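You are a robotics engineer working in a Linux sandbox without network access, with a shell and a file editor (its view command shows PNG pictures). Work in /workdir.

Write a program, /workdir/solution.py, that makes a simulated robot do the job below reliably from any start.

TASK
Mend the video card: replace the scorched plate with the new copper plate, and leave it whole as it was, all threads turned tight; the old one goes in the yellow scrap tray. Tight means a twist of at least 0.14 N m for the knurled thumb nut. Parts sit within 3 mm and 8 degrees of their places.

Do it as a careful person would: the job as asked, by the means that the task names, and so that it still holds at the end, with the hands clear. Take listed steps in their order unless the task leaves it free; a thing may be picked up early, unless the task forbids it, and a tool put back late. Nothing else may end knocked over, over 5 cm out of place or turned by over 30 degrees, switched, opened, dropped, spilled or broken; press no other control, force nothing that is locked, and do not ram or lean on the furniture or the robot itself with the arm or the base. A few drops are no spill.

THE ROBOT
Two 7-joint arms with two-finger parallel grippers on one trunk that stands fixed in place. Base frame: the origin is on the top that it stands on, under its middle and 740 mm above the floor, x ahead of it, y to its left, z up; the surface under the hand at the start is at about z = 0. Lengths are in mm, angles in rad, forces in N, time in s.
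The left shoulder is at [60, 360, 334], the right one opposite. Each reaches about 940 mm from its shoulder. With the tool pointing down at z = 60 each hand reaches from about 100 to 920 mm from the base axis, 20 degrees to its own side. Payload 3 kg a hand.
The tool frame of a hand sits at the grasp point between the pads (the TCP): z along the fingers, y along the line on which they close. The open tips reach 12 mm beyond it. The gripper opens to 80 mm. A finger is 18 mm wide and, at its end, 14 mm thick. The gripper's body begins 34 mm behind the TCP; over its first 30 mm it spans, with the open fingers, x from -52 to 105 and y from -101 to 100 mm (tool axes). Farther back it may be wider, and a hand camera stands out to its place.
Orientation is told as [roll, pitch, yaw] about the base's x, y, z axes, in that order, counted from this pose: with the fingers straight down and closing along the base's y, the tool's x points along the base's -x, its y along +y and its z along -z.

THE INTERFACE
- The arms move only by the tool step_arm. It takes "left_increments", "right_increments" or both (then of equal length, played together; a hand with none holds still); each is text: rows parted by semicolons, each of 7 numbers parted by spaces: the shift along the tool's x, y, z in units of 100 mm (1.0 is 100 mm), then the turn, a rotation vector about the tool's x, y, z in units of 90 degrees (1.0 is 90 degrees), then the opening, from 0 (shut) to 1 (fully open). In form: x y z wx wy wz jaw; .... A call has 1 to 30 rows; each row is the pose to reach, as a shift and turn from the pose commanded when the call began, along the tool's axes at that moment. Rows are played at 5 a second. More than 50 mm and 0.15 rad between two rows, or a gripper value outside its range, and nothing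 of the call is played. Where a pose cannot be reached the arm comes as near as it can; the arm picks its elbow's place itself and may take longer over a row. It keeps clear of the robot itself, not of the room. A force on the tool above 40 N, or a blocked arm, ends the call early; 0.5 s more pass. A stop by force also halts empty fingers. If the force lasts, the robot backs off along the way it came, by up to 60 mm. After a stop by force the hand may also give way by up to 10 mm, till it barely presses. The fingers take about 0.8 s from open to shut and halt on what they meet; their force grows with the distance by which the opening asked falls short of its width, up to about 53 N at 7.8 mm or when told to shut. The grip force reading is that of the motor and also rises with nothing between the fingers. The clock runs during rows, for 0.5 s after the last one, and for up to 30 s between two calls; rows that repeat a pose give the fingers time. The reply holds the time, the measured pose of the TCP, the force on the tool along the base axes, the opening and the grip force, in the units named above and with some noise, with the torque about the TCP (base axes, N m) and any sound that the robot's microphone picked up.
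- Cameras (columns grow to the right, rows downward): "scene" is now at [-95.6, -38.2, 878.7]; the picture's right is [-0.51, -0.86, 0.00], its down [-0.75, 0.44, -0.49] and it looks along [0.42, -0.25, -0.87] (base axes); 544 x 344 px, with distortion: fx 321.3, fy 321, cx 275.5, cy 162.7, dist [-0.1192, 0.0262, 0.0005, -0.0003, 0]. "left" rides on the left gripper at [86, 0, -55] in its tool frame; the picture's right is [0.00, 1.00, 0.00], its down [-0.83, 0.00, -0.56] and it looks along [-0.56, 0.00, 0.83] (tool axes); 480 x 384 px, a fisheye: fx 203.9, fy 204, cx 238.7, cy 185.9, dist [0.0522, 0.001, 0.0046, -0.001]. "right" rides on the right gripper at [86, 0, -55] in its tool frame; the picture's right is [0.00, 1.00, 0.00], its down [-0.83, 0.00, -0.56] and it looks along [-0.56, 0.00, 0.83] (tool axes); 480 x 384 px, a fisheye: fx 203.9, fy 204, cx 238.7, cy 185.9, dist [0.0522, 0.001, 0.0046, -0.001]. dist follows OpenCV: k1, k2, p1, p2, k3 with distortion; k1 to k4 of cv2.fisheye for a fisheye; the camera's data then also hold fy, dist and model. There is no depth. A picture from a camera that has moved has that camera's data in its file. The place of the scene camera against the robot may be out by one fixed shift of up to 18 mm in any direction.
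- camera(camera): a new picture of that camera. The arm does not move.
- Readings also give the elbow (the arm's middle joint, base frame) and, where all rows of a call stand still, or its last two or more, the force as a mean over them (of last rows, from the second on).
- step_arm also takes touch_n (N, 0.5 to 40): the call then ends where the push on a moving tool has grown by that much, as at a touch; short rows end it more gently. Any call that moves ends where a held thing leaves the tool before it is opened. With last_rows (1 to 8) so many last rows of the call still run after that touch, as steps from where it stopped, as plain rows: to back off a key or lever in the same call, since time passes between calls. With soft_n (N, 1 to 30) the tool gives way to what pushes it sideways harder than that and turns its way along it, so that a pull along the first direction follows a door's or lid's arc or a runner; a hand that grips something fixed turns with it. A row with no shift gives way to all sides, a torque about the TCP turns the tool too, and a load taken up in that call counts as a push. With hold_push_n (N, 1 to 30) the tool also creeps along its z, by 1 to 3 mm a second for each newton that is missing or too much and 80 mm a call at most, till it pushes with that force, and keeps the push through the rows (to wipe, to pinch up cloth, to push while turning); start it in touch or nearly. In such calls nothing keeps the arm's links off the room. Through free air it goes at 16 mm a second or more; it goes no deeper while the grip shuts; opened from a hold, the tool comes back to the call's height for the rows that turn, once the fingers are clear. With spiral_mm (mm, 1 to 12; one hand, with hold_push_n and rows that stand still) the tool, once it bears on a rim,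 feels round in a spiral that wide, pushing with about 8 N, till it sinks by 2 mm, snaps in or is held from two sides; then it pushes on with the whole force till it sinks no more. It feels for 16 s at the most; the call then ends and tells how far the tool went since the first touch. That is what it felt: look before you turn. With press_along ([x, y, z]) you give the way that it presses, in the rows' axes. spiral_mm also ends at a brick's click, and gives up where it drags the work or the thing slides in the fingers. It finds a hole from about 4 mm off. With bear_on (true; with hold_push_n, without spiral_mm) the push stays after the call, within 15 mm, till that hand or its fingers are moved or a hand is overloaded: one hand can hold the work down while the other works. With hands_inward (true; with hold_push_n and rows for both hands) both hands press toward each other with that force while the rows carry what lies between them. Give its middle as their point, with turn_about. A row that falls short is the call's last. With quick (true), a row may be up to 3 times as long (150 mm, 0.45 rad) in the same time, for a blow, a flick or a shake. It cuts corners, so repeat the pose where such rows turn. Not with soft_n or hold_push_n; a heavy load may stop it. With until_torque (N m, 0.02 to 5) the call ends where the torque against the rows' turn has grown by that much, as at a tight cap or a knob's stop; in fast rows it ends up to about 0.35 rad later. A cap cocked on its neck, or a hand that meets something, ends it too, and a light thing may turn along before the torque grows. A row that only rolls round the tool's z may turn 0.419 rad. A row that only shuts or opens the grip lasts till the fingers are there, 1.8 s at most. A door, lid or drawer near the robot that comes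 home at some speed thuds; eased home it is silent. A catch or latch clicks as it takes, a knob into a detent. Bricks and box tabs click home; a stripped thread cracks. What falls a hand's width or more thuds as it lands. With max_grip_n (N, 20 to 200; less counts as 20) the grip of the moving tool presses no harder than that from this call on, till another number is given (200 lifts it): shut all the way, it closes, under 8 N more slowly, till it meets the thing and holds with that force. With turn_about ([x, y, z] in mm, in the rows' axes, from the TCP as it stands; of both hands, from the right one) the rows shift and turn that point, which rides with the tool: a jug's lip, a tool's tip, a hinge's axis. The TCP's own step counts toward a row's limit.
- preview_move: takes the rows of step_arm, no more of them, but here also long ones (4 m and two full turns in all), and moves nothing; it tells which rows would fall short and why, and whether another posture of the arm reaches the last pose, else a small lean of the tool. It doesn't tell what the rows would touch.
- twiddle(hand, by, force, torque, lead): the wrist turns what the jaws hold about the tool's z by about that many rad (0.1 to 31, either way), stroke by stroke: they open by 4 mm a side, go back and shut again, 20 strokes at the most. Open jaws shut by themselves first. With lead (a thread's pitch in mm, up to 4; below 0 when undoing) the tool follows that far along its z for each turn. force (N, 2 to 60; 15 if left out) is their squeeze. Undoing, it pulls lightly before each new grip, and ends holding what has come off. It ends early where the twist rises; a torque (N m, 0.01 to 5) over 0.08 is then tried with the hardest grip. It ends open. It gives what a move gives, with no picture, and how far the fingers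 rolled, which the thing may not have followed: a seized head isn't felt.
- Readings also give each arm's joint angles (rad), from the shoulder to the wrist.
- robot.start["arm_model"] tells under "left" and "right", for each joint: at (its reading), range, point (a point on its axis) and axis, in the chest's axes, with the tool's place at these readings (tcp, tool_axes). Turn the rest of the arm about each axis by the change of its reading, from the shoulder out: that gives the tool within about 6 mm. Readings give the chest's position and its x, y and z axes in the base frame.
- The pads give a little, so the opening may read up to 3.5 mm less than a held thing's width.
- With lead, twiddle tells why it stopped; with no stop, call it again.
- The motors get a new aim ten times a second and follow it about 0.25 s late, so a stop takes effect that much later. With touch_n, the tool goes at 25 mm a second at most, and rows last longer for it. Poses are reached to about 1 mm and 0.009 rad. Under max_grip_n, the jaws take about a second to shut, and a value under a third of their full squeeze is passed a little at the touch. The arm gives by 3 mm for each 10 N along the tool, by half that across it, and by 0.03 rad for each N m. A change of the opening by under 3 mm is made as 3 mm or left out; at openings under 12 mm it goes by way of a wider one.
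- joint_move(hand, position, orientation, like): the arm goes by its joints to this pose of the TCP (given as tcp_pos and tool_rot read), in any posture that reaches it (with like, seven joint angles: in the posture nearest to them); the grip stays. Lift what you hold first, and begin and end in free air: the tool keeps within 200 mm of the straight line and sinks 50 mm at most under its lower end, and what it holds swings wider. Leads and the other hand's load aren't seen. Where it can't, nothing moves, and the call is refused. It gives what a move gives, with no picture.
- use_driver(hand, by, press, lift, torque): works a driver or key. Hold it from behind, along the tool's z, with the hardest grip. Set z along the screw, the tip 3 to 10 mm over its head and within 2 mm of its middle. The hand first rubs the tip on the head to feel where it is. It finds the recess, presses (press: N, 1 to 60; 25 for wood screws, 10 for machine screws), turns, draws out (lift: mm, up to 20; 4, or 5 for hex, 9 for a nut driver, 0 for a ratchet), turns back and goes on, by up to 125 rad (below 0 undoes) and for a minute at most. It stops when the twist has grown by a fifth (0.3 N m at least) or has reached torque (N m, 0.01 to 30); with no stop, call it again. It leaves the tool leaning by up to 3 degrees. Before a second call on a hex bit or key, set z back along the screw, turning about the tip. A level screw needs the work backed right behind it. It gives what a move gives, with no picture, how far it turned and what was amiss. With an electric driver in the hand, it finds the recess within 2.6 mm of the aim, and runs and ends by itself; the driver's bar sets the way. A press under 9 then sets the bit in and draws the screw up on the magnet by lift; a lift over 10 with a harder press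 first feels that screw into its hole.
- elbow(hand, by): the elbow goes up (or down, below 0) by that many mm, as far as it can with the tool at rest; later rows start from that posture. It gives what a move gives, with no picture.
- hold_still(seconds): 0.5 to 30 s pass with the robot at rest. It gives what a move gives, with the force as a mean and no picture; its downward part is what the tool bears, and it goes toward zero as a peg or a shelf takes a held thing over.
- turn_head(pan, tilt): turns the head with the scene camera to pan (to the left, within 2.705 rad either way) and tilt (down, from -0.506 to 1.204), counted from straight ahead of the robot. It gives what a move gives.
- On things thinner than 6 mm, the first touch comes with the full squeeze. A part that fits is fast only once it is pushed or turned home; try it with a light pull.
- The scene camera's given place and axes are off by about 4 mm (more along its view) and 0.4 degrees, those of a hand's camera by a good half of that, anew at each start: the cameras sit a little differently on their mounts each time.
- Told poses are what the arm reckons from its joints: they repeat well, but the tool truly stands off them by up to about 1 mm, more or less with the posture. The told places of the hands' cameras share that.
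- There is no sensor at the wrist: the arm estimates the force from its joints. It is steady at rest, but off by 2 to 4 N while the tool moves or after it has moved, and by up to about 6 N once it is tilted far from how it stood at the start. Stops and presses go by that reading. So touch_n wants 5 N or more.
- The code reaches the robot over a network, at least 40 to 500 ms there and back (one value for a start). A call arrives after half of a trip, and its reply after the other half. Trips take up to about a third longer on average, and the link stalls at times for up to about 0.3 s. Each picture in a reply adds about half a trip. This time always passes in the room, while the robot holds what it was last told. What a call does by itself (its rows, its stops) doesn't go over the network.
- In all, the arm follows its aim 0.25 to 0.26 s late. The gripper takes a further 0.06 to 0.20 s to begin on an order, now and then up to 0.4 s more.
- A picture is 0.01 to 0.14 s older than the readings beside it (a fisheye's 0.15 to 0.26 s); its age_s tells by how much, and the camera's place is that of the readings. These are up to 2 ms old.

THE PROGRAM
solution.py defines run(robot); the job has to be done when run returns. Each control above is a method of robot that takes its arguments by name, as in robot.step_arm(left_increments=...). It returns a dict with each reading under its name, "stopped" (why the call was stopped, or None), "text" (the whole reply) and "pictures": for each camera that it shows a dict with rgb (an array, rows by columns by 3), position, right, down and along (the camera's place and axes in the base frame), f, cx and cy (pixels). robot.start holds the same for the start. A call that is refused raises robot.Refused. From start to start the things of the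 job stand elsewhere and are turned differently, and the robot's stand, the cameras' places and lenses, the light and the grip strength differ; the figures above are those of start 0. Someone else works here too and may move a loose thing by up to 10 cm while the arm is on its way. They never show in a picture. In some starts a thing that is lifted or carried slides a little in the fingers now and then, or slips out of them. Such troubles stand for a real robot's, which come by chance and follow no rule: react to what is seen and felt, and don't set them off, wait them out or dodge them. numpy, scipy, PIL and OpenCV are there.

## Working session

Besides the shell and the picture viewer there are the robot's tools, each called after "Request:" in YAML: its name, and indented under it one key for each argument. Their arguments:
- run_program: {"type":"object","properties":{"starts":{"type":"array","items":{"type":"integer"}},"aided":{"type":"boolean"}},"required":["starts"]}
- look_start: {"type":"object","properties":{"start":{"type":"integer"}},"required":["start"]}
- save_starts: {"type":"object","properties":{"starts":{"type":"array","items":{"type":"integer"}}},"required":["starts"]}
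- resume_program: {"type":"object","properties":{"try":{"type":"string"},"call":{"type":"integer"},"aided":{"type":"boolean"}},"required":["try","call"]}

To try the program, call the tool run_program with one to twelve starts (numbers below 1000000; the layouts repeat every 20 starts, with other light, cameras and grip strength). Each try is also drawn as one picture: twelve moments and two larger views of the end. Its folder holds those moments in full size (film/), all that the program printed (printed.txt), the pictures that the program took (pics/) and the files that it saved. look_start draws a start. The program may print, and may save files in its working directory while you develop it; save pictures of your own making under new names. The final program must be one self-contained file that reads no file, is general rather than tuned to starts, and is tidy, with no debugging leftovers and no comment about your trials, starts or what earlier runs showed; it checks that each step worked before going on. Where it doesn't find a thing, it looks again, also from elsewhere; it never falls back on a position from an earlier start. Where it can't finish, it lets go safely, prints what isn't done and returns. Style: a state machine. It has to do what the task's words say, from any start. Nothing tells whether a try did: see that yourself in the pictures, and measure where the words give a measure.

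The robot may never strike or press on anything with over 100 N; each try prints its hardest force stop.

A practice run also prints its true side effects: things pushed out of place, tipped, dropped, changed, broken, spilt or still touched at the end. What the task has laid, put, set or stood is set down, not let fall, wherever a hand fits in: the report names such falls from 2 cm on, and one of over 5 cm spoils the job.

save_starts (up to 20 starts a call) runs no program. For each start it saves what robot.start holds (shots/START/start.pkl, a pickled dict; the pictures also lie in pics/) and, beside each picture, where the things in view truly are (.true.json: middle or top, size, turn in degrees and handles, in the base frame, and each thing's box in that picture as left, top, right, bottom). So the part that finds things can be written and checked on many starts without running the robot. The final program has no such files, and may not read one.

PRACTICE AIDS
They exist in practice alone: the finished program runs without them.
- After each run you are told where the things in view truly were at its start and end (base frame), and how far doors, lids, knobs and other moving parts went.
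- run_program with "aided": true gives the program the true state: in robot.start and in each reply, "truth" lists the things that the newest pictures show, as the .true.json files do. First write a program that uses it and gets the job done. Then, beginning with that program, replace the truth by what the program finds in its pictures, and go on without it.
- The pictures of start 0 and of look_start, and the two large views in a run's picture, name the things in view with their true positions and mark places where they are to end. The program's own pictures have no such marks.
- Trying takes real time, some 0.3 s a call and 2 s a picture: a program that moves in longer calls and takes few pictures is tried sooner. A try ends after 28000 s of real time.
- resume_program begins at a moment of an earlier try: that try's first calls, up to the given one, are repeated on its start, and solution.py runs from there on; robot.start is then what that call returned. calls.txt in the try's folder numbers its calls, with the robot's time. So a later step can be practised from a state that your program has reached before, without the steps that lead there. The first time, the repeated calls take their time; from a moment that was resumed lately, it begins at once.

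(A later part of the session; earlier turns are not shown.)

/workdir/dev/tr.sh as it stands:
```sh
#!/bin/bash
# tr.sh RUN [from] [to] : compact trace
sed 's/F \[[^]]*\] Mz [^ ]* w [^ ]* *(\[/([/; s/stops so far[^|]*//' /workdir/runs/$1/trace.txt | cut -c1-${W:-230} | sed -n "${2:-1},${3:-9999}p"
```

```bash
cd /workdir && cat src/70_job.py
```

```text
# ----------------------------------------------------------------------------- the job

MOST_TROUBLES_IN_A_STEP = 8
MOST_TROUBLES = 30
NUT_LOOSE_TOP = 81.0
TIGHT_TWIST = 0.24


class State(enum.Enum):
    SURVEY = 'find the card, the tray and the copper plate'
    UNDO_NUT = 'undo the thumb nuts'
    PARK_NUT = 'take the thumb nuts off'
    PARK_COOLER = 'take the cooler off'
    SCRAP_OLD_PLATE = 'put the scorched plate in the tray'
    FIT_NEW_PLATE = 'fit the copper plate'
    SEAT_COOLER = 'put the cooler back'
    SET_NUT = 'put the thumb nuts back'
    TIGHTEN_NUT = 'turn the thumb nuts tight'
    INSPECT = 'check the card'
    RECOVER = 'put things right after a trouble'
    DONE = 'done'


class Job:
    """The state machine. A state's method does one step and checks it; what is known then gives the next state."""

    def __init__(self, robot):
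        self.robot, self.room = robot, Room()
        self.arms = {hand: Arm(robot, hand, self.room) for hand in SIDE}
        self.hand = Handling(self.arms['right'], self.room)
        self.card, self.views = None, []
        self.cooler = Part('cooler', COOLER, self.room)
        self.old_plate = Part('scorched plate', OLD_PLATE, self.room)
        self.new_plate = Part('copper plate', NEW_PLATE, self.room)
        self.tray = Part('tray', TRAY, self.room)
        self.nuts = [Part(name, NUT, self.room) for name in ('first nut', 'second nut')]
        self.surveyed = self.inspected = False
        self.part, self.trouble = None, None

    @property
    def arm(self):
        return self.hand.arm

    def on_card(self, z, along=0.0):
        return self.card @ level(along, 0, z)

    def on_stud(self, nut, z):
        return self.on_card(z, STUD_SPACING * (1, -1)[self.nuts.index(nut)])

    def is_on_stud(self, nut):
        return nut.is_at(self.on_stud(nut, NUT_TOP + 2), 8)

    def next_step(self):
        """The state that comes next, and the part that it deals with."""
        if not self.surveyed:
            return State.SURVEY, None
        if not self.new_plate.fitted:
            for nut in self.nuts:
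                if not nut.is_parked():
                    return (State.UNDO_NUT if self.is_on_stud(nut) and not nut.loose else State.PARK_NUT), nut
            if not self.cooler.is_parked():
                return State.PARK_COOLER, self.cooler
            if not self.old_plate.fitted:
                return State.SCRAP_OLD_PLATE, self.old_plate
            return State.FIT_NEW_PLATE, self.new_plate
        if not self.cooler.fitted:
            return State.SEAT_COOLER, self.cooler
        for nut in reversed(self.nuts):
            if not nut.tight:
                return (State.TIGHTEN_NUT if self.is_on_stud(nut) else State.SET_NUT), nut
        return (State.DONE if self.inspected else State.INSPECT), None

    def run(self):
        troubles = []
        step = state = State.SURVEY
        while state is not State.DONE:
            self.hand.variety = 4.0 * troubles.count((step, self.part))
            try:
                getattr(self, state.name.lower())()
            except (Trouble, self.robot.Refused) as trouble:
                print(f'Trouble at "{state.value}": {trouble}.')
                troubles.append((step, self.part))
                if troubles.count(troubles[-1]) > MOST_TROUBLES_IN_A_STEP or len(troubles) > MOST_TROUBLES:
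                    break
                self.trouble, state = trouble, State.RECOVER
            else:
                step, self.part = self.next_step()
                state = step
        self.let_go()
        steps = list(State)
        left = [later.value for later in steps[steps.index(step):steps.index(State.RECOVER)]]
        print('Not done: ' + '; '.join(left) + '.' if left else 'The card is mended.')

    def let_go(self):
        """Sets down what the hand may still hold, and takes the hand away."""
        hand, arm = self.hand, self.arm
        with contextlib.suppress(Trouble, self.robot.Refused):
            if hand.carried is not None:
                self.lay_aside(self.parking_spots(hand.carried))
        with contextlib.suppress(Trouble, self.robot.Refused):
            if hand.carried is not None:
                arm.lower(arm.aim[2, 3] - 12, 6, speed=20)
                hand.release()
            hand.open_fingers()
            arm.stand_by()

    # ---- finding things

    def use(self, hand):
        """Makes one arm the working one, with the other out of its way."""
        self.arms[other(hand)].stand_by()
        self.hand.arm = self.arms[hand]

    def head_views(self):
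        yield View(self.robot.camera(camera='scene')['pictures']['scene'])
        for arm in self.arms.values():
            arm.stand_by()
        for pan, tilt in ((0, 1.2), (-0.9, 1.1), (0.9, 1.1), (0, 0.8), (-1.8, 1.1), (1.8, 1.1)):
            self.robot.turn_head(pan=pan, tilt=tilt)
            yield View(self.robot.camera(camera='scene')['pictures']['scene'])

    def calibrate(self, views, place):
        """Corrects the working camera's mount from views of the cooler; gives that one's pose, or None."""
        place, quality, shift = fit_outline(views, COOLER.outline, COOLER.channel, place, calibrate=True)
        if quality < 0.7:
            return None
        self.arm.lens_shift = shift
        return place

    def calibrate_closely(self, views):
        """Adds views from near to those from high up; gives the cooler's pose."""
        place = self.calibrate(views + self.hand.look_round(self.cooler.place[:3, 3], TRAVEL_HEIGHT + 5), self.cooler.place)
        if place is None:
            raise Trouble('the cooler does not show clearly')
        self.arm.calibrated = True
        return place

    def change_hands(self):
        hand = self.arm.hand
        self.use(other(hand))
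        try:
            if not self.arm.calibrated:
                self.calibrate_closely(self.hand.look_round(self.cooler.place[:3, 3], OVERVIEW_HEIGHT))
        except Trouble:
            self.use(hand)

    def overview(self, hand, spot):
        """Looks down on a spot with one hand; gives the card's pose if it lies there."""
        self.use(hand)
        self.views = self.hand.look_round(spot, OVERVIEW_HEIGHT)
        for guess in list(COOLER.guesses(self.views, spot, COOLER_TOP, 200)):
            place = self.calibrate(self.views, guess)
            if place is not None:
                return at_height(place, 0)
        return None

    def find_card(self):
        for head_view in self.head_views():
            for spot in red_patches(head_view)[:1]:
                card = self.overview(min(SIDE, key=lambda hand: norm(spot - shoulder(hand))), spot)
                if card is not None:
                    return card
        raise Trouble('the card is not to be seen')

    def ease(self, hand):
        """How well an arm reaches the places of the job."""
        room = copy.copy(self.room)
        room.low, room.joints = {}, {side: REST for side in SIDE}
        parts = [self.cooler, self.new_plate, self.old_plate, *self.nuts]
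        reached = [np.mean([room.can_stand(hand, part.place @ grip) for _, grip in part.kind.grips]) for part in parts]
        reached.append(np.mean([room.can_stand(hand, self.tray.place @ grip) for _, grip in OLD_PLATE.grips]))
        return float(np.log(np.array(reached) + 0.001).sum()) + (0.5 if hand == self.arm.hand else 0.0)

    def note_card(self, card):
        self.card = card
        self.room.work = card[:2, 3]
        self.room.low.update(card_solids(card))
        self.cooler.put(self.on_card(COOLER_TOP))
        self.old_plate.put(self.on_card(SEAT_TOP))
        self.hand.pocket = self.old_plate.place
        for nut in self.nuts:
            nut.put(self.on_stud(nut, NUT_TOP))

    def locate(self, part):
        """Looks for a part round where it was last, first from near, then from high up."""
        kind = part.kind
        heights = {round(part.place[2, 3]), kind.size[2], round((part.place if part.home is None else part.home)[2, 3])}
        taken = [nut for nut in self.nuts if kind is NUT and nut is not part]
        for height, reach in ((170, 150), (OVERVIEW_HEIGHT, 400)):
            views = self.hand.look_round(part.place[:2, 3], height)
            fits = [kind.fit(views, guess, ANY_POSE, 8.0)
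                    for z in heights for guess in kind.guesses(views, part.place[:3, 3], z, reach)]
            fits = [fit for fit in fits if fit[1] > kind.sure and not any(nut.is_at(fit[0], 12) for nut in taken)]
            if fits:
                place = max(fits, key=lambda fit: fit[1])[0]
                place = min((way for _, way in any_way_round(kind, [(0, place)])), key=lambda way: gap(way, part.place)[1])
                part.put(place if tilt_of(place) > 0.1 else level(*place[:3, 3], yaw_of(place)))
                return
        raise Trouble(f'the {part.name} is not to be seen')

    def parking_spots(self, part):
        """Free places on the table for a part, as (cost, pose)."""
        step, kind = 5, part.kind
        offsets = np.arange(-440, 441, step)
        ground = carry(self.card, grid(offsets, offsets))
        free = (np.nan_to_num(colour_at(self.views, bare, ground)).max(0) > 0.5).astype(np.uint8)
        free = cv2.distanceTransform(cv2.morphologyEx(free, cv2.MORPH_CLOSE, np.ones((5, 5))), cv2.DIST_L2, 5) * step
        for solid in [solid for name, solid in self.room.low.items() if name != part.name] + self.room.tall:
            free = np.minimum(free, solid.ground_distance(ground))
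        cells = np.argwhere(norm(ground - self.card[:3, 3], axis=-1)[::3, ::3] < 330) * 3
        where = ground[cells[:, 0], cells[:, 1]]
        reach = norm((where - shoulder(self.arm.hand))[:, :2], axis=-1)
        effort = (norm(where - part.place[:3, 3], axis=-1) / 30 + np.maximum(np.abs(reach - 430) - 170, 0) / 8
                  + np.maximum(110 - self.room.tall_slack(where[:, None] + (0, 0, 90), 0), 0) / 5)
        spots = []
        for yaw in np.arange(0, max(kind.period, 0.1), math.pi / 6):
            under = cells[:, None] + np.round(carry(level(0, 0, 0, yaw), kind.underside)[:, 1::-1] / step).astype(int)
            least = free[under[..., 0], under[..., 1]].min(-1)
            cost = np.where(least < 25, np.inf, effort + np.maximum(60 - least, 0) / 4)
            for _ in range(5 if kind.period else 12):
                best = cost.argmin()
                if np.isfinite(cost[best]):
                    spots.append((cost[best], level(*where[best, :2], kind.size[2], yaw_of(self.card) + yaw)))
                    cost[norm(where - where[best], axis=-1) < 50] = np.inf
        if not spots:
            raise Trouble('there is no free place on the table')
        cheapest = min(cost for cost, _ in spots)
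        return any_way_round(kind, [(cost - cheapest, spot) for cost, spot in spots])

    def tray_spots(self):
        floor = at_height(self.tray.place, TRAY_FLOOR + OLD_PLATE.size[2])
        return any_way_round(OLD_PLATE, [(0, floor), (2, floor @ level(0, 0, 0, math.pi / 4))])

    # ---- the states

    def survey(self):
        self.room.work = None
        for arm in self.arms.values():
            arm.rise(OVERVIEW_HEIGHT + 20)
        card = self.find_card()
        tray = TRAY.find(self.views, card[:3, 3], TRAY.size[2], 450)
        plate = NEW_PLATE.find(self.views, card[:3, 3], HOLDER_TOP, 420)
        if tray is None or plate is None:
            raise Trouble('the tray or the copper plate is not to be seen')
        if (inv(card) @ tray)[1, 3] < 0:
            card = card @ level(0, 0, 0, math.pi)
        leaflet = find_leaflet(self.views, card)
        if leaflet is None:
            raise Trouble('the leaflet is not to be seen')
        self.room.tall = leaflet_solids(leaflet)
        self.tray.put(tray)
        self.new_plate.put(plate)
        self.note_card(card)
        best = max(SIDE, key=self.ease)
        if best != self.arm.hand and self.overview(best, card[:3, 3]) is None:
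            raise Trouble('the other hand does not see the card')
        self.note_card(at_height(self.calibrate_closely(self.views), 0))
        self.surveyed = True

    def undo_nut(self):
        hand, arm, nut = self.hand, self.arm, self.part
        stroke = hand.take_up_turning(nut, -1)
        start, turns = arm.aim, 0.0
        while not nut.loose:
            if turns > 14:
                raise Trouble('the nut does not come off')
            turned = hand.turn(start, stroke, 45)
            turns -= turned / (2 * math.pi)
            nut.put(at_height(nut.place, min(NUT_LOOSE_TOP, nut.place[2, 3] - turned * THREAD_PITCH / (2 * math.pi))))
            if nut.place[2, 3] > NUT_LOOSE_TOP - 1:
                before, z = arm.aim, arm.tool[2, 3]
                arm.move(shifted(before, z=4), rest=2)
                nut.loose = arm.tool[2, 3] - z > 2.2
                arm.move(before)
            start = hand.wind_back(start, turned)

    def lay_aside(self, spots):
        """Sets the held part down on the table and looks where it lies."""
        hand, part = self.hand, self.hand.carried
        spot = hand.bring(spots)
        hand.set_down(spot)
        part.put(level(*part.place[:2, 3], spot[2, 3], yaw_of(part.place)))
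        hand.confirm(part, 12)
        part.put(part.place)

    def park(self, part):
        spots = self.parking_spots(part)
        self.hand.fetch(part, spots)
        self.hand.slide()
        self.lay_aside(spots)

    def cooler_spot(self):
        """Where the cooler is likely to be put once the nuts are off."""
        room, low = self.room, self.room.low
        room.low = {name: solid for name, solid in low.items() if name != 'cooler' and ('nut' not in name or solid.top < 50)}
        try:
            plans = room.plans(self.arm.hand, self.hand.skims(self.cooler, COOLER.grips, self.parking_spots(self.cooler)), 2)
        finally:
            room.low = low
        return plans[0][2][1] if plans else self.cooler.place

    def park_nut(self):
        self.room.low['kept for the cooler'] = Box(self.cooler_spot(), COOLER.size)
        try:
            self.park(self.part)
        finally:
            del self.room.low['kept for the cooler']

    def park_cooler(self):
        self.park(self.cooler)

    def scrap_old_plate(self):
        hand, plate = self.hand, self.old_plate
        hand.fetch(plate, self.tray_spots())
        spot = hand.bring(self.tray_spots())
        hand.confirm(self.tray, 12)
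        hand.set_down(spot)
        plate.put(at_height(plate.place, spot[2, 3]))
        hand.confirm(plate, 15)
        plate.fitted = True

    def fit(self, part, seats, entry, play, firm):
        """Fetches a part and lowers it into one of its seats, unless it has slid more than firm in the fingers."""
        hand = self.hand
        hand.fetch(part, seats)
        seat = hand.bring(seats)
        if hand.slide() > firm:
            raise Trouble(f'the {part.name} slid in the fingers')
        if not hand.insert(seat, entry, play):
            raise Trouble(f'the {part.name} does not go into its place')
        hand.release()
        part.put(seat)
        hand.confirm(part, 3)
        part.fitted = True

    def fit_new_plate(self):
        self.fit(self.new_plate, any_way_round(NEW_PLATE, [(0, self.on_card(SEAT_TOP))]), 3, 1.5, 1.5)

    def seat_cooler(self):
        self.fit(self.cooler, [(0, self.cooler.home)], STUD_TOP - SEAT_TOP, 1.8, 2.5)

    def set_nut(self):
        seats = any_way_round(NUT, [(0, at_height(self.part.home, NUT_LOOSE_TOP))])
        self.fit(self.part, seats, STUD_TOP + NUT.size[2] - NUT_LOOSE_TOP, 3.5, 1.5)

    def tighten_nut(self):
        hand, arm, nut = self.hand, self.arm, self.part
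        stroke = hand.take_up_turning(nut, 1)
        start, turns, stops = arm.aim, 0.0, 0
        while stops < 3:
            if turns > 12:
                raise Trouble('the nut does not come tight')
            turned = hand.turn(start, stroke, 45 if stops else 28, until_torque=TIGHT_TWIST)
            stops = stops + 1 if arm.stopped else 0
            turns += turned / (2 * math.pi)
            held = arm.twist
            arm.set_jaw(32)
            trace('  stroke %.2f turns %.2f twist %.2f %.2f' % (turned, turns, held, arm.twist), stops)
            start = hand.wind_back(start, turned)
        nut.put(at_height(nut.place, NUT_TOP))
        nut.tight = True

    def inspect(self):
        views = self.hand.look_round(self.card[:3, 3], TRAVEL_HEIGHT + 15)
        for part, seat in [(self.cooler, self.cooler.home)] + [(nut, at_height(nut.home, NUT_TOP)) for nut in self.nuts]:
            place, quality = part.kind.fit(views, seat, ANY_POSE)
            if quality < part.kind.sure or norm(place[:3, 3] - seat[:3, 3]) > 2.5:
                part.tight = False
                raise Trouble(f'the {part.name} does not sit as it did')
        self.inspected = True

    def recover(self):
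        hand = self.hand
        if hand.carried is not None:
            self.lay_aside(self.parking_spots(hand.carried))
        else:
            hand.open_fingers()
            if self.surveyed and isinstance(self.trouble, NoWay):
                self.change_hands()
            elif self.part is not None:
                self.locate(self.part)
        if self.part is self.old_plate:
            self.locate(self.tray)


def any_way_round(kind, targets):
    return [(cost, target @ level(0, 0, 0, yaw)) for cost, target in targets for yaw in kind.same_looks()]


def run(robot):
    Job(robot).run()
```

```bash
cd /workdir && cat src/50_vision.py
```

```text
# ----------------------------------------------------------------------------- seeing

HAND_CAMERA = np.array([86.0, 0.0, -55.0])


class View:
    """A picture with its camera's model. A hand's view also knows the tool's pose and the opening.

    Its value is the brightness as a multiple of the picture's usual one.
    """

    def __init__(self, picture, lens_shift=np.zeros(6), tool=None, width=80.0, white=np.ones(3)):
        self.told = level(*picture['position'])
        axes = np.array([picture['right'], picture['down'], picture['along']], float).T
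        self.told[:3, :3] = Rotation.from_matrix(axes).as_matrix()
        self.focal = np.array([picture['f'], picture.get('fy', picture['f'])], float)
        self.centre = np.array([picture['cx'], picture['cy']], float)
        self.dist = np.array(picture['dist'], float)
        self.fisheye = picture['model'] == 'fisheye'
        self.tool, self.width = tool, width
        self.rgb = cv2.GaussianBlur(np.asarray(picture['rgb'] / white, np.float32), (0, 0), 0.7)
        self.hue, self.saturation, value = cv2.split(cv2.cvtColor(self.rgb, cv2.COLOR_RGB2HSV))
        self.value = value / np.median(value[value > 25])
        self.correct(lens_shift)

    def correct(self, lens_shift):
        self.camera = self.told @ pose(lens_shift[:3], lens_shift[3:])
        self.eye = self.camera[:3, 3]

    def bend(self, radius):
        """The lens's factor on an angle from the axis (fisheye) or on its tangent."""
        terms = self.dist if self.fisheye else self.dist[[0, 1, 4]]
        return 1 + sum(k * radius ** (2 * i + 2) for i, k in enumerate(terms))

    def project(self, points):
        local = (np.asarray(points, float) - self.eye) @ self.camera[:3, :3]
        sideways = norm(local[..., :2], axis=-1, keepdims=True) + 1e-9
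        angle = np.arctan2(sideways, local[..., 2:])
        radius = angle if self.fisheye else np.tan(np.minimum(angle, 1.0))
        return local[..., :2] / sideways * radius * self.bend(radius) * self.focal + self.centre

    def on_plane(self, pixels, z):
        flat = (np.asarray(pixels, float) - self.centre) / self.focal
        radius = bent = norm(flat, axis=-1, keepdims=True) + 1e-9
        for _ in range(10):
            radius = bent / self.bend(radius)
        angle = radius if self.fisheye else np.arctan(radius)
        ray = np.concatenate([flat / bent * np.sin(angle), np.cos(angle)], -1) @ self.camera[:3, :3].T
        return self.eye + ray * (self.eye[2] - z) / np.maximum(-ray[..., 2:], 0.02)

    def shows(self, points):
        """Which points lie in the picture and are not hidden by the camera's own hand."""
        pixels = self.project(points)
        shown = ((pixels > 3) & (pixels < np.array(self.rgb.shape[1::-1]) - 4)).all(-1)
        if self.tool is None:
            return shown
        shown &= norm(pixels - self.centre, axis=-1) < 228
        ray = carry(inv(self.tool), points) - HAND_CAMERA
        shown &= ray[..., 2] > -0.37 * ray[..., 0]
        for x in (11, 0, -11):
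            share = (x - HAND_CAMERA[0]) / np.minimum(ray[..., 0], -1e-6)
            y, z = np.abs(share * ray[..., 1]) - self.width / 2, HAND_CAMERA[2] + share * ray[..., 2]
            shown &= ~((share < 1.05) & (z < 15) & (y > -3) & (y < 26 - 0.6 * z))
        return shown

    def sample(self, image, pixels):
        grid = np.asarray(pixels, np.float32).reshape(-1, 2)
        rows = np.resize(grid, (len(grid) // 1024 + 1, 1024, 2))
        values = cv2.remap(np.asarray(image, np.float32), rows, None, cv2.INTER_LINEAR, borderMode=cv2.BORDER_REPLICATE)
        return values.ravel()[:len(grid)].reshape(np.shape(pixels)[:-1])


def white_of(picture):
    """A hand camera's colour cast, from the white body of the hand at the bottom of its picture."""
    body = np.median(picture['rgb'][-40:-10, 150:330].reshape(-1, 3), 0) + 1.0
    return body / body.mean()


def colour_at(views, colour, points):
    """For each view and point: 1 where it has the colour, 0 where not, nan where it isn't shown."""
    return np.array([np.where(view.shows(points), view.sample(colour(view), view.project(points)), np.nan)
                     for view in views])


def mean_of(values, axis=None, least=1):
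    """The mean of what is known, and 0 where too little is."""
    known = np.isfinite(values).sum(axis)
    return np.where(known >= least, np.nansum(values, axis) / np.maximum(known, 1), 0.0)


def hue_within(view, middle, spread):
    return np.abs(wrap(view.hue - middle, 360)) < spread


def red(view):
    return hue_within(view, 2, 12) & (view.saturation > 0.36) & (view.value > 0.3)


def copper(view):
    return hue_within(view, 23, 8) & (view.saturation > 0.44) & (view.value > 0.95)


def brown(view):
    return hue_within(view, 22, 18) & (view.saturation > 0.15) & (view.value < 0.95)


def yellow(view):
    return hue_within(view, 42, 9) & (view.saturation > 0.6) & (view.value > 0.3)


def blue(view):
    return hue_within(view, 204, 20) & (view.saturation > 0.28) & (view.value > 0.2)


def wood(view):
    return hue_within(view, 39, 9) & (np.abs(view.saturation - 0.44) < 0.16) & (view.value > 0.6)


def bare(view):
    return blue(view) | wood(view)


def pale(view):
    return (view.saturation < 0.22) & (view.value > 0.6)


def paper(view):
    return (view.saturation < 0.27) * np.clip(view.value / 0.7, 0, 1) ** 2


def redness(view):
    return view.rgb[..., 0] - view.rgb[..., 1]


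def warmth(view):
    return view.rgb[..., 0] - view.rgb[..., 2]


def yellowness(view):
    return (view.rgb[..., 0] + view.rgb[..., 1]) / 2 - 2 * view.rgb[..., 2]


def whiteness(view):
    return view.rgb.min(-1)


def rectangle(length, width, spacing):
    """Points round a rectangle, its corners left out, with their outward normals."""
    rim = []
    for normal, reach, span in (((1, 0), length, width), ((-1, 0), length, width),
                                ((0, 1), width, length), ((0, -1), width, length)):
        for along in np.linspace(-span / 2, span / 2, round(span / spacing) + 2)[1:-1]:
            rim.append((normal[0] * reach / 2 + normal[1] * along, normal[1] * reach / 2 + normal[0] * along, *normal))
    return np.array(rim)


def circle(x, radius, count, outward=1):
    angles = (np.arange(count) + 0.5) * 2 * math.pi / count
    cos, sin = np.cos(angles), np.sin(angles)
    return np.stack([x + radius * cos, radius * sin, outward * cos, outward * sin], -1)


def wall(rim, top, foot):
    """Outline rows (x, y, normal x, normal y, top, foot) of an upright wall."""
    return np.column_stack([rim, np.tile([top, foot], (len(rim), 1))])


def outline_seen(outline, place, view):
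    """An outline's points as a view sees them: a wall that faces the camera ends at its foot, if that shows."""
    eye = carry(inv(place), view.eye)
    facing = ((eye[:2] - outline[:, :2]) * outline[:, 2:4]).sum(-1) > 0
    points = np.column_stack([outline[:, :2], np.where(facing, outline[:, 5], outline[:, 4])])
    normals = np.column_stack([outline[:, 2:4], np.zeros(len(outline))])
    shown = view.shows(carry(place, np.nan_to_num(points))) & ~np.isnan(points[:, 2])
    return points[shown], normals[shown]


def find_edges(view, image, place, points, normals, reach):
    """Where the image falls off across an outline: pixels, their normals and the strength there."""
    pixels = view.project(carry(place, points))
    along = view.project(carry(place, points + 0.1 * np.cross(normals, (0, 0, 1)))) - pixels
    across = along[:, ::-1] * (1, -1) / (norm(along, axis=-1, keepdims=True) + 1e-9)
    outward = view.project(carry(place, points + 0.1 * normals)) - pixels
    across *= np.where((across * outward).sum(-1, keepdims=True) < 0, -1, 1)
    width = np.clip(reach * view.focal[0] / norm(carry(place, points) - view.eye, axis=-1), 2, 30)[:, None]
    steps = np.arange(-math.ceil(width.max()) - 1.5, math.ceil(width.max()) + 2, 0.5)
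    line = pixels[:, None] + steps[:, None] * across[:, None]
    profile = sum(view.sample(image, line + side * across[:, None, ::-1] * (1, -1)) for side in (-1, 0, 1)) / 3
    fall, steps = profile[:, :-4] - profile[:, 4:], steps[2:-2]
    best = np.clip((fall * np.exp(-(steps / width) ** 2 / 2) * (np.abs(steps) <= width)).argmax(1), 1, len(steps) - 2)
    before, peak, after = (fall[np.arange(len(best)), best + i] for i in (-1, 0, 1))
    offset = steps[best] + 0.5 * np.clip((after - before) / np.maximum(4 * peak - 2 * before - 2 * after, 1e-3), -1, 1)
    return pixels + offset[:, None] * across, across, peak


LYING_FLAT = (30, 30, 1e-3, 1e-5, 1e-5, 0.5)
ANY_POSE = (30, 30, 30, 0.3, 0.3, 0.5)
LENS_SPREAD = (3, 3, 3, 0.005, 0.005, 0.005)


def fit_outline(views, outline, channel, place, spread=LYING_FLAT, reach=8.0, calibrate=False):
    """Moves an outline onto the edges in views. Gives its pose and the share of it that lies on edges.

    With calibrate, the views' camera is corrected as well, and the correction is given third.
    """
    images = [channel(view) for view in views]
    spread = np.array(tuple(spread) + (LENS_SPREAD if calibrate else ()), float)
    change, start = np.zeros(len(spread)), place

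    def placed(values):
        for view in views if calibrate else ():
            view.correct(values[6:])
        return start @ pose(values[:3], values[3:6])

    def misses(values):
        trial = placed(values)
        return np.concatenate([((view.project(carry(trial, points)) - pixels) * across).sum(-1)
                               for view, points, pixels, across, _ in found])

    for window in (reach, reach, reach / 2, reach / 4, 1.0, 0.7):
        place, found = placed(change), []
        for view, image in zip(views, images):
            points, normals = outline_seen(outline, place, view)
            if len(points) >= 0.2 * len(outline):
                found.append((view, points, *find_edges(view, image, place, points, normals, window)))
        if not found:
            return (place, 0.0, change[6:]) if calibrate else (place, 0.0)
        strength = np.concatenate([item[4] for item in found])
        trust = np.clip(strength / max(12.0, 0.6 * np.median(strength)), 0, 1) ** 2
        miss = misses(change)
        slope = np.stack([misses(change + 1e-4 * unit) - miss for unit in np.eye(len(change))], -1) / 1e-4 * spread
        step = np.zeros(len(change))
        for scale in np.geomspace(max(0.6, window), 0.6, 6):
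            weight = trust / (1 + ((miss + slope @ step) / scale) ** 2) ** 2 / scale ** 2
            step = -np.linalg.solve(slope.T * weight @ slope + np.eye(len(step)), slope.T * weight @ miss + change / spread)
        change = change + step * spread
    ranges = np.concatenate([norm(carry(place, points) - view.eye, axis=-1) / view.focal[0] for view, points, *_ in found])
    quality = float(((np.abs(misses(change)) < np.maximum(1.0, 0.35 / ranges)) & (trust > 0.2)).mean())
    return (placed(change), quality, change[6:]) if calibrate else (placed(change), quality)
```

Request:
run_program:
  starts: [0,1]
  aided: true

```text
start 0: the program ran to its end; ended at 625 s after 312 calls; force stops 1, the hardest at 44 N; side effects: none; picture: runs/018_start0/film.png
truly, at the start (base frame, mm): copper plate middle [193.0, -496.0, 16.0], turned -67.0 degrees; wide heat sink middle [245.0, -280.0, 30.0], turned -90.0 degrees; card fan middle [245.0, -247.0, 42.0], turned -90.0 degrees; card fan middle [245.0, -313.0, 42.0], turned -90.0 degrees; fan shroud middle [245.0, -280.0, 37.0], turned -90.0 degrees; knurled thumb nut middle [245.0, -194.0, 64.0], turned -90.0 degrees; knurled thumb nut middle [245.0, -366.0, 64.0], turned -90.0 degrees; yellow scrap tray top [366.0, -568.0, 4.0], turned 90.0 degrees; video card leaflet middle [575.0, -270.0, 133.0], turned -100.0 degrees; yellow scrap tray middle [366.0, -568.0, 12.0], turned -90.0 degrees; plate holder middle [209.0, -532.0, 7.0], turned -67.0 degrees; white keycap middle [339.0, 192.0, 6.0], turned -83.0 degrees; red keycap middle [285.0, 189.0, 6.0], turned -94.0 degrees; yellow keycap middle [341.0, 241.0, 6.0], turned -84.0 degrees
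truly, at the end (base frame, mm): copper plate middle [193.0, -496.0, 16.0], turned -67.0 degrees; wide heat sink middle [231.0, -253.0, 30.0], turned -53.0 degrees; card fan middle [211.0, -226.0, 40.0], turned -53.0 degrees; card fan middle [251.0, -279.0, 43.0], turned -53.0 degrees; fan shroud middle [238.0, -51.0, 15.0], turned 0.0 degrees; knurled thumb nut middle [360.0, -198.0, 12.0], turned -6.0 degrees; knurled thumb nut middle [361.0, -365.0, 12.0], turned -59.0 degrees; yellow scrap tray top [366.0, -568.0, 4.0], turned 90.0 degrees
Trouble at "put the scorched plate in the tray": the scorched plate is not where it was.
Trouble at "put the scorched plate in the tray": the arm found no way.
Trouble at "put things right after a trouble": the arm found no way.
Not done: put the scorched plate in the tray; fit the copper plate; put the cooler back; put the thumb nuts back; turn the thumb nuts tight; check the card.
end t625 calls 312

start 1: the program ran to its end; ended at 810 s after 437 calls; force stops 1, the hardest at 44 N; side effects: none; picture: runs/018_start1/film.png
truly, at the start (base frame, mm): copper plate middle [211.0, -490.0, 16.0], turned -105.0 degrees; wide heat sink middle [245.0, -280.0, 30.0], turned -90.0 degrees; card fan middle [245.0, -247.0, 42.0], turned -90.0 degrees; card fan middle [245.0, -313.0, 42.0], turned -90.0 degrees; fan shroud middle [245.0, -280.0, 37.0], turned -90.0 degrees; knurled thumb nut middle [245.0, -194.0, 64.0], turned -90.0 degrees; knurled thumb nut middle [245.0, -366.0, 64.0], turned -90.0 degrees; yellow scrap tray top [366.0, -568.0, 4.0], turned 90.0 degrees; video card leaflet middle [540.0, -227.0, 133.0], turned -98.0 degrees; yellow scrap tray middle [366.0, -568.0, 12.0], turned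 -90.0 degrees; plate holder middle [201.0, -527.0, 7.0], turned -105.0 degrees; white keycap middle [339.0, 192.0, 6.0], turned -83.0 degrees; red keycap middle [285.0, 189.0, 6.0], turned -94.0 degrees; yellow keycap middle [341.0, 241.0, 6.0], turned -84.0 degrees
truly, at the end (base frame, mm): copper plate middle [211.0, -490.0, 16.0], turned -105.0 degrees; wide heat sink middle [285.0, -35.0, 10.0], turned 30.0 degrees; card fan middle [256.0, -51.0, 22.0], turned 30.0 degrees; card fan middle [313.0, -18.0, 22.0], turned 30.0 degrees; fan shroud middle [285.0, -35.0, 18.0], turned 30.0 degrees; knurled thumb nut middle [165.0, -126.0, 12.0], turned 15.0 degrees; knurled thumb nut middle [359.0, -156.0, 12.0], turned 133.0 degrees; scorched plate middle [364.0, -568.0, 7.0], turned -90.0 degrees; yellow scrap tray top [366.0, -568.0, 4.0], turned 90.0 degrees
Trouble at "take the thumb nuts off": the first nut does not come away.
Trouble at "undo the thumb nuts": the hand was held up at the nut.
Trouble at "put the scorched plate in the tray": the scorched plate is not where it was.
Trouble at "put the scorched plate in the tray": the scorched plate is not where it was.
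Trouble at "put the scorched plate in the tray": the arm found no way.
Not done: put the scorched plate in the tray; fit the copper plate; put the cooler back; put the thumb nuts back; turn the thumb nuts tight; check the card.
end t810 calls 437
```

View /workdir/runs/018_start0/film.png

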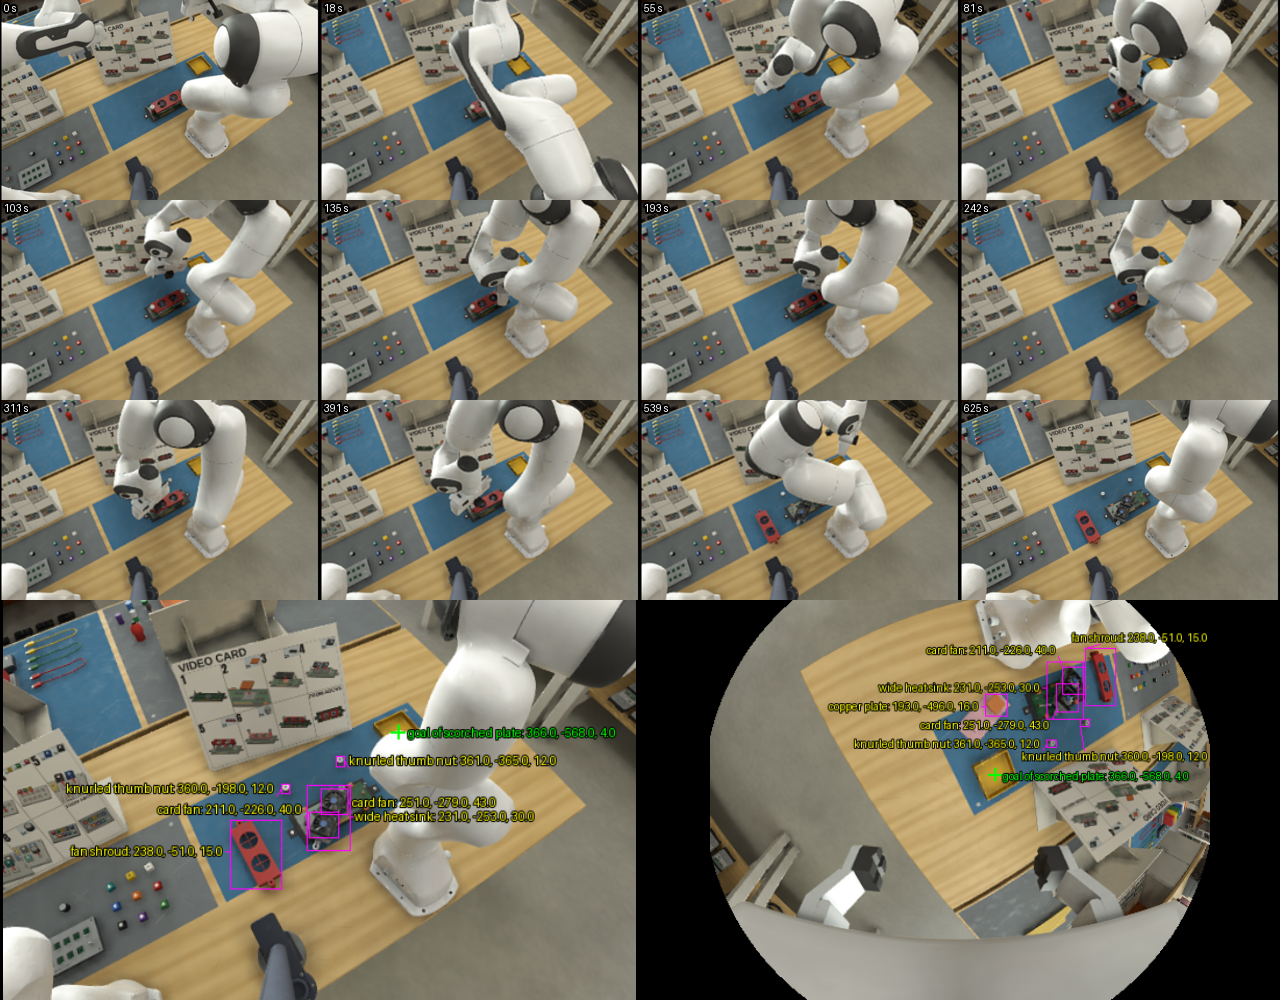

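```bash
cd /workdir && grep -n "^==\|PRINT" runs/018_start0/trace.txt; W=260 dev/tr.sh 018_start0 $(grep -n "== PARK_COOLER" runs/018_start0/trace.txt | head -1 | cut -d: -f1) | head -90
```

```text
1:== SURVEY None right t0
63:== UNDO_NUT first nut right t82
134:== PARK_NUT first nut right t248
160:== UNDO_NUT second nut right t285
194:== PARK_NUT second nut right t384
219:== PARK_COOLER cooler right t420
255:== SCRAP_OLD_PLATE scorched plate right t475
264:PRINT Trouble at "put the scorched plate in the tray": the scorched plate is not where it was.
265:== RECOVER scorched plate right t486
317:== SCRAP_OLD_PLATE scorched plate right t552
320:PRINT Trouble at "put the scorched plate in the tray": the arm found no way.
321:== RECOVER scorched plate right t552
361:PRINT Trouble at "put things right after a trouble": the arm found no way.
370:PRINT Not done: put the scorched plate in the tray; fit the copper plate; put the cooler back; put the thumb nuts back; turn the thumb nuts tight; check the card.
== PARK_COOLER cooler right t420
   #190 t422 r rows3  [359.6, -199.1, 114.5] [-0.002, -0.002, -2.61] F [-1.4, 0.2, -0.2] Mz -0.25 w 37.7  
  plans 7 4.6s [-1.16 -0.42  1.5   2.81 -2.52 -0.49  1.31] slack 9.1
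   #191 t428 r joint_move  [393.2, -134.7, 135.2] [0.015, 0.232, -2.478] ([-0.257, 0.36, 1.058, 2.393, 2.297, -0.466, 0.82], 'dev 0.01') 
   #192 t430 r joint_move  [401.8, -47.6, 172.5] [-0.019, 0.452, -2.333] ([-0.297, 0.333, 1.26, 2.398, 2.016, -0.363, 1.08], 'dev 0.02') 
   #193 t431 r joint_move  [459.1, -52.1, 197.6] [0.243, 0.537, -1.948] ([-0.391, 0.251, 1.281, 2.482, 1.506, -0.276, 1.232], 'dev 0.03') 
   #194 t433 r joint_move  [483.1, -43.4, 218.8] [0.463, 0.485, -1.557] ([-0.534, 0.237, 1.363, 2.543, 1.054, -0.251, 1.299], 'dev 0.04') 
   #195 t435 r joint_move  [477.0, -31.4, 223.7] [0.574, 0.327, -1.213] ([-0.616, 0.18, 1.398, 2.604, 0.661, -0.19, 1.335], 'dev 0.14') 
   #196 t436 r joint_move  [446.6, -29.3, 207.2] [0.56, 0.141, -0.927] ([-0.752, 0.122, 1.436, 2.693, 0.033, -0.133, 1.583], 'dev 0.01') 
   #197 t438 r joint_move  [401.9, -48.2, 172.5] [0.455, -0.035, -0.646] ([-0.855, 0.077, 1.468, 2.768, -0.45, -0.086, 1.689], 'dev 0.01') 
   #198 t440 r joint_move  [427.6, -37.8, 204.0] [0.466, -0.33, -0.288] ([-0.969, -0.024, 1.508, 2.676, -0.894, -0.143, 1.676], 'dev 0.03') 
   #199 t441 r joint_move  [440.3, -45.5, 218.1] [0.271, -0.56, 0.166] ([-0.93, -0.108, 1.407, 2.625, -1.157, -0.202, 1.475], 'dev 0.19') 
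   #200 t443 r joint_move  [451.3, -79.0, 219.5] [-0.11, -0.593, 0.728] ([-1.084, -0.227, 1.464, 2.506, -1.709, -0.276, 1.557], 'dev 0.08') 
   #201 t445 r joint_move  [468.3, -139.5, 220.3] [-0.431, -0.377, 1.199] ([-1.155, -0.304, 1.454, 2.417, -2.15, -0.311, 1.517], 'dev 0.10') 
   #202 t446 r joint_move  [361.6, -206.5, 148.8] [-0.269, -0.071, 1.375] ([-1.15, -0.361, 1.473, 2.613, -2.354, -0.394, 1.433], 'dev 0.03') 
   #203 t447 r joint_move  [245.7, -281.2, 114.5] [-0.004, 0.145, 1.583] ([-1.152, -0.428, 1.482, 2.824, -2.494, -0.489, 1.274], 'dev 0.04') 
   #205 t449 r rows4  [245.7, -280.8, 87.3] [0.002, 0.152, 1.583] F [-0.6, -0.6, 0.0] Mz -0.23 w 79.9  
   #206 picture 19 sink [246.0, -280.0, 30.0] y-90.0 t0; fan [245.0, -247.0, 42.0] y-90.0 t0; fan [246.0, -313.0, 42.0] y-90.0 t0; shroud [246.0, -280.0, 38.0] y-90.0 t0
  fit COOLER 1 [ 246.23 -280.32   52.     -0.      0.    -89.04] q0.93 moved [-0.54  0.28  0.   -0.   -0.    0.41]
   #207 t451 r rows1  [246.5, -280.1, 75.0] [0.002, 0.152, 1.583] F [-0.5, -0.8, -0.1] Mz -0.15 w 79.9  
   #208 t454 r rows11 {'touch_n': 7} [246.1, -280.5, 36.9] [0.0, 0.152, 1.583] F [-0.5, -1.3, 0.1] Mz -0.11 w 79.9  
   #209 t456 r rows3 {'max_grip_n': 200} [245.9, -280.4, 36.9] [0.0, 0.15, 1.588] F [-0.8, -1.3, -0.9] Mz -0.13 w 57.8  
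   #210 picture 20 sink [246.0, -280.0, 30.0] y-90.0 t0; fan [246.0, -247.0, 42.0] y-90.0 t0; fan [246.0, -313.0, 42.0] y-90.0 t0; shroud [246.0, -280.0, 38.0] y-90.0 t0
  fit COOLER 1 [ 246.95 -281.06   52.     -0.     -0.    -89.22] q0.84 moved [ 0.75  0.7   0.   -0.   -0.   -0.18]
   #211 t460 r rows13 {'touch_n': 14} [245.7, -280.4, 94.2] [0.0, 0.15, 1.59] F [-1.5, -0.5, -3.5] Mz -0.09 w 57.8  
   #212 picture 21 sink [246.0, -280.0, 87.0] y-90.0 t0; fan [246.0, -247.0, 99.0] y-90.0 t0; fan [246.0, -313.0, 99.0] y-90.0 t0; shroud [246.0, -280.0, 94.0] y-90.0 t0
  fit COOLER 1 [ 246.64 -280.76  109.41    0.67   -0.47  -89.36] q0.85 moved [-0.3  -0.1   0.11  0.73  0.12 -0.25]
  slide 1.01 [   2.64   -0.94  -14.98 -178.79   -0.8   -13.62]
  plans 10 0.7s [-1.32 -0.42  1.66  2.82 -2.43 -0.43  1.21] slack 7.2
   #214 t466 r rows19  [238.1, -52.0, 54.5] [0.014, 0.15, -3.124] F [0.3, -1.1, 0.1] Mz -0.14 w 58.1  
   #215 t468 r rows6 {'touch_n': 6} [238.5, -52.1, 27.0] [0.016, 0.15, -3.122] F [-2.1, -1.0, 0.7] Mz -0.23 w 58.0  
   #216 t471 r rows11 {'touch_n': 6} [238.0, -51.5, 14.3] [0.012, 0.157, -3.122] F [-0.7, -0.5, 0.5] Mz -0.31 w 58.0  stopped in row 9 (right hand): the force on the tool changed by as much as was asked; the commanded pose now lies on the row's line, as far al
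   #217 t472 r rows3  [237.9, -51.5, 14.3] [0.012, 0.155, -3.122] F [-0.7, -0.5, 0.1] Mz -0.31 w 80.0  
   #218 t475 r rows8  [238.7, -52.1, 63.8] [0.012, 0.155, -3.122] F [-1.5, -0.3, -0.8] Mz -0.09 w 80.0  
   #219 picture 22 sink [231.0, -255.0, 29.0] y-54.0 t6; fan [212.0, -227.0, 38.0] y-54.0 t6; fan [250.0, -280.0, 44.0] y-54.0 t6; shroud [238.0, -51.0, 15.0] y0.0 t0
  fit COOLER 1 [239.24 -52.86  32.     0.     0.     1.6 ] q0.53 moved [ 0.97 -2.49 -0.    0.    0.    1.03]
== SCRAP_OLD_PLATE scorched plate right t475
   #220 t477 r rows3  [238.1, -52.4, 114.8] [0.01, 0.155, -3.122] F [-1.2, -1.5, -0.7] Mz -0.05 w 80.0  
  plans 2 2.3s [-1.17 -0.45  1.57  2.79 -2.58 -0.5   1.43] slack 3.0
   #221 t481 r joint_move  [289.6, -175.7, 111.7] [-0.035, 0.222, 2.382] ([-1.122, -0.489, 1.78, 2.588, -2.513, -0.456, 0.885], 'dev 0.10') 
   #222 t483 r joint_move  [282.5, -292.9, 108.6] [-0.129, 0.239, 1.607] ([-1.196, -0.478, 1.56, 2.775, -2.546, -0.384, 1.339], 'dev 0.12') 
   #223 t484 r joint_move  [245.8, -281.5, 115.5] [0.0, 0.201, 1.578] ([-1.159, -0.483, 1.545, 2.796, -2.517, -0.52, 1.36], 'dev 0.07') 
   #225 t486 r rows5  [246.2, -281.5, 61.7] [0.002, 0.206, 1.579] F [-0.8, 0.9, 0.8] Mz -0.21 w 51.0  | stopped in row 5 (right hand): the force on the tool passed its limit at 44 N (the readings are from after the stop); the commanded pose is now the measured
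   #226 picture 23 tray [366.0, -568.0, 12.0] y-90.0 t0
  fit OLD_PLATE 1 [ 245.3 -287.    20.    -0.     0.   -89.7] q0.00 moved [ 6.13 -0.71 -0.    0.   -0.   -0.26]
PRINT Trouble at "put the scorched plate in the tray": the scorched plate is not where it was.
== RECOVER scorched plate right t486
   #227 t488 r rows3  [246.1, -281.5, 61.6] [0.002, 0.206, 1.579] F [-1.5, -0.4, 2.7] Mz -0.2 w 61.9  
   #228 t490 r rows3  [246.4, -281.8, 114.2] [0.0, 0.204, 1.579] F [-0.3, -1.3, 0.0] Mz -0.26 w 62.0  
  plans 3 0.1s [-0.62 -1.08  1.28  2.92  1.18  1.15 -1.97] slack 15.5
   #229 t491 r joint_move  [301.2, -177.1, 116.9] [-0.168, 0.019, 1.609] ([-1.143, -0.436, 1.644, 2.663, -2.26, -0.445, 1.264], 'dev 0.04') 
   #230 t493 r joint_move  [374.8, -115.8, 126.0] [-0.422, -0.099, 1.501] ([-1.133, -0.426, 1.656, 2.646, -1.758, -0.236, 0.951], 'dev 0.04') 
   #231 t495 r joint_move  [443.9, -102.1, 148.6] [-0.59, -0.126, 1.311] ([-1.129, -0.414, 1.679, 2.628, -1.243, -0.024, 0.634], 'dev 0.05') 
   #232 t496 r joint_move  [483.8, -124.4, 165.6] [-0.625, -0.084, 1.07] ([-1.133, -0.394, 1.7, 2.601, -0.789, 0.199, 0.358], 'dev 0.00') 
   #233 t498 r joint_move  [484.3, -154.7, 163.9] [-0.511, 0.003, 0.832] ([-1.129, -0.391, 1.717, 2.578, -0.284, 0.408, 0.045], 'dev 0.00') 
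   #234 t500 r joint_move  [449.0, -160.8, 147.2] [-0.25, 0.101, 0.672] ([-1.126, -0.379, 1.731, 2.562, 0.204, 0.613, -0.257], 'dev 0.01') 
   #235 t502 r joint_move  [375.0, -242.7, 139.3] [-0.061, 0.309, 1.058] ([-0.862, -0.672, 1.487, 2.749, 0.634, 0.845, -1.068], 'dev 0.06') 
   #236 t504 r joint_move  [336.4, -240.6, 170.1] [0.002, -0.003, 1.58] ([-0.625, -1.072, 1.279, 2.918, 1.178, 1.15, -1.97], 'dev 0.00') 
   #238 t506 r rows3  [336.4, -240.6, 170.0] [0.0, -0.002, 1.578] F [-1.0, -1.5, -0.7] Mz -0.1 w 80.0  
   #239 picture 24 tray [366.0, -568.0, 12.0] y-90.0 t0
   #240 t510 r joint_move  [336.5, -240.5, 170.4] [-0.004, -0.001, 2.933] ([-0.583, -0.976, 1.234, 2.927, 1.115, 1.061, -3.285], 'dev 0.10') 
   #241 t511 r rows3  [336.5, -240.5, 170.4] [-0.004, -0.001, 2.931] F [-0.7, -0.9, -0.9] Mz -0.13 w 80.0  
   #242 picture 25 tray [366.0, -568.0, 12.0] y-90.0 t0
   #243 t513 r joint_move  [334.2, -178.4, 164.4] [-0.112, -0.075, 2.875] ([-0.557, -0.873, 1.272, 2.855, 1.204, 1.059, -3.166], 'dev 0.08') 
   #244 t516 r joint_move  [336.0, -209.7, 166.1] [0.019, -0.061, 1.548] ([-0.609, -1.019, 1.297, 2.883, 1.218, 1.145, -1.904], 'dev 0.01') 
   #245 t519 r joint_move  [336.3, -240.3, 170.0] [0.002, -0.002, 0.23] ([-0.646, -1.141, 1.306, 2.913, 1.216, 1.21, -0.642], 'dev 0.07') 
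   #246 t520 r rows3  [336.3, -240.2, 169.8] [0.0, -0.002, 0.23] F [-0.3, -0.3, -0.2] Mz -0.13 w 80.0  
   #247 picture 26 tray [366.0, -568.0, 12.0] y-90.0 t0
   #248 t524 r joint_move  [336.3, -240.0, 170.0] [0.007, 0.002, -1.124] ([-0.595, -1.014, 1.255, 2.927, 1.147, 1.089, 0.756], 'dev 0.06') 
   #249 t525 r rows3  [336.4, -240.1, 170.0] [0.007, 0.001, -1.122] F [-0.5, -0.5, -0.9] Mz -0.19 w 80.0  
   #250 picture 27 tray [366.0, -568.0, 12.0] y-90.0 t0
  fit OLD_PLATE 4 [ 100.01 -286.2    11.49   33.71  -18.72  -24.5 ] q0.90 moved [-19.28   4.66  -8.51  33.71 -18.72 -24.5 ]
  fit OLD_PLATE 4 [ 139.54 -322.54    0.39   12.93   -0.3    18.76] q0.11 moved [  0.25 -11.68 -19.61  12.93  -0.3   18.76]
  fit OLD_PLATE 4 [ 165.93 -223.2    20.28   -0.11    0.04   29.7 ] q0.00 moved [-1.18 -2.02  0.28 -0.09  0.06 -0.09]
  fit OLD_PLATE 4 [ 296.39 -223.8    12.79    6.18    0.32   -0.62] q0.06 moved [13.76 -6.27 -7.21  6.18  0.32 -0.62]
  fit OLD_PLATE 4 [ 103.35 -285.89   11.29   14.16  -30.3    52.16] q0.76 moved [ -1.08  11.88   5.29  12.05 -30.86  44.93]
  fit OLD_PLATE 4 [ 139.04 -320.94    0.02   10.58    1.1    20.76] q0.11 moved [13.08 -3.41 -5.98 10.58  1.1  20.76]
  fit OLD_PLATE 4 [ 269.55 -223.75   11.24    7.31   -4.6     1.12] q0.06 moved [ -3.07 -12.89   5.24   7.31  -4.6    1.12]
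  fit OLD_PLATE 4 [ 154.59 -193.08    6.97    0.15    0.01    0.29] q0.00 moved [-1.37  1.11  0.97  0.15  0.01  0.29]
  plans 3 0.0s [-1.88 -1.    1.41  2.71  1.18  1.12 -0.29] slack 56.7
   #251 t527 r joint_move  [376.9, -228.4, 159.0] [-0.05, -0.129, -0.908] ([-0.744, -0.904, 1.415, 2.801, 1.038, 0.922, 0.651], 'dev 0.01') 
   #252 t529 r joint_move  [410.2, -338.9, 162.3] [-0.061, -0.073, -0.982] ([-1.108, -0.871, 1.398, 2.779, 1.033, 0.934, 0.368], 'dev 0.06') 
   #253 t531 r joint_move  [406.4, -456.3, 166.6] [-0.04, -0.022, -1.056] ([-1.499, -0.941, 1.405, 2.742, 1.108, 1.035, 0.037], 'dev 0.02') 
   #254 t532 r joint_move  [363.2, -569.0, 169.8] [0.004, -0.002, -1.119] ([-1.866, -0.922, 1.396, 2.723, 1.133, 1.051, -0.269], 'dev 0.08') 
   #256 t534 r rows3  [363.7, -568.2, 170.1] [0.002, -0.004, -1.117] F [-0.2, -0.5, 0.3] Mz -0.07 w 80.0  
   #257 picture 28 tray [366.0, -568.0, 12.0] y-90.0 t0
   #258 t538 r joint_move  [363.1, -568.1, 169.7] [0.002, 0.0, -2.472] ([-1.848, -0.866, 1.384, 2.728, 1.091, 1.004, 1.11], 'dev 0.06') 
   #259 t539 r rows3  [363.1, -568.1, 169.7] [0.002, 0.0, -2.47] F [-0.3, -0.8, 0.5] Mz -0.07 w 80.0  
   #260 picture 29 tray [366.0, -568.0, 12.0] y-90.0 t0
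   #261 t542 r joint_move  [363.1, -567.9, 170.0] [0.004, 0.004, -1.122] ([-1.836, -0.822, 1.37, 2.731, 1.059, 0.974, -0.222], 'dev 0.07') 
```

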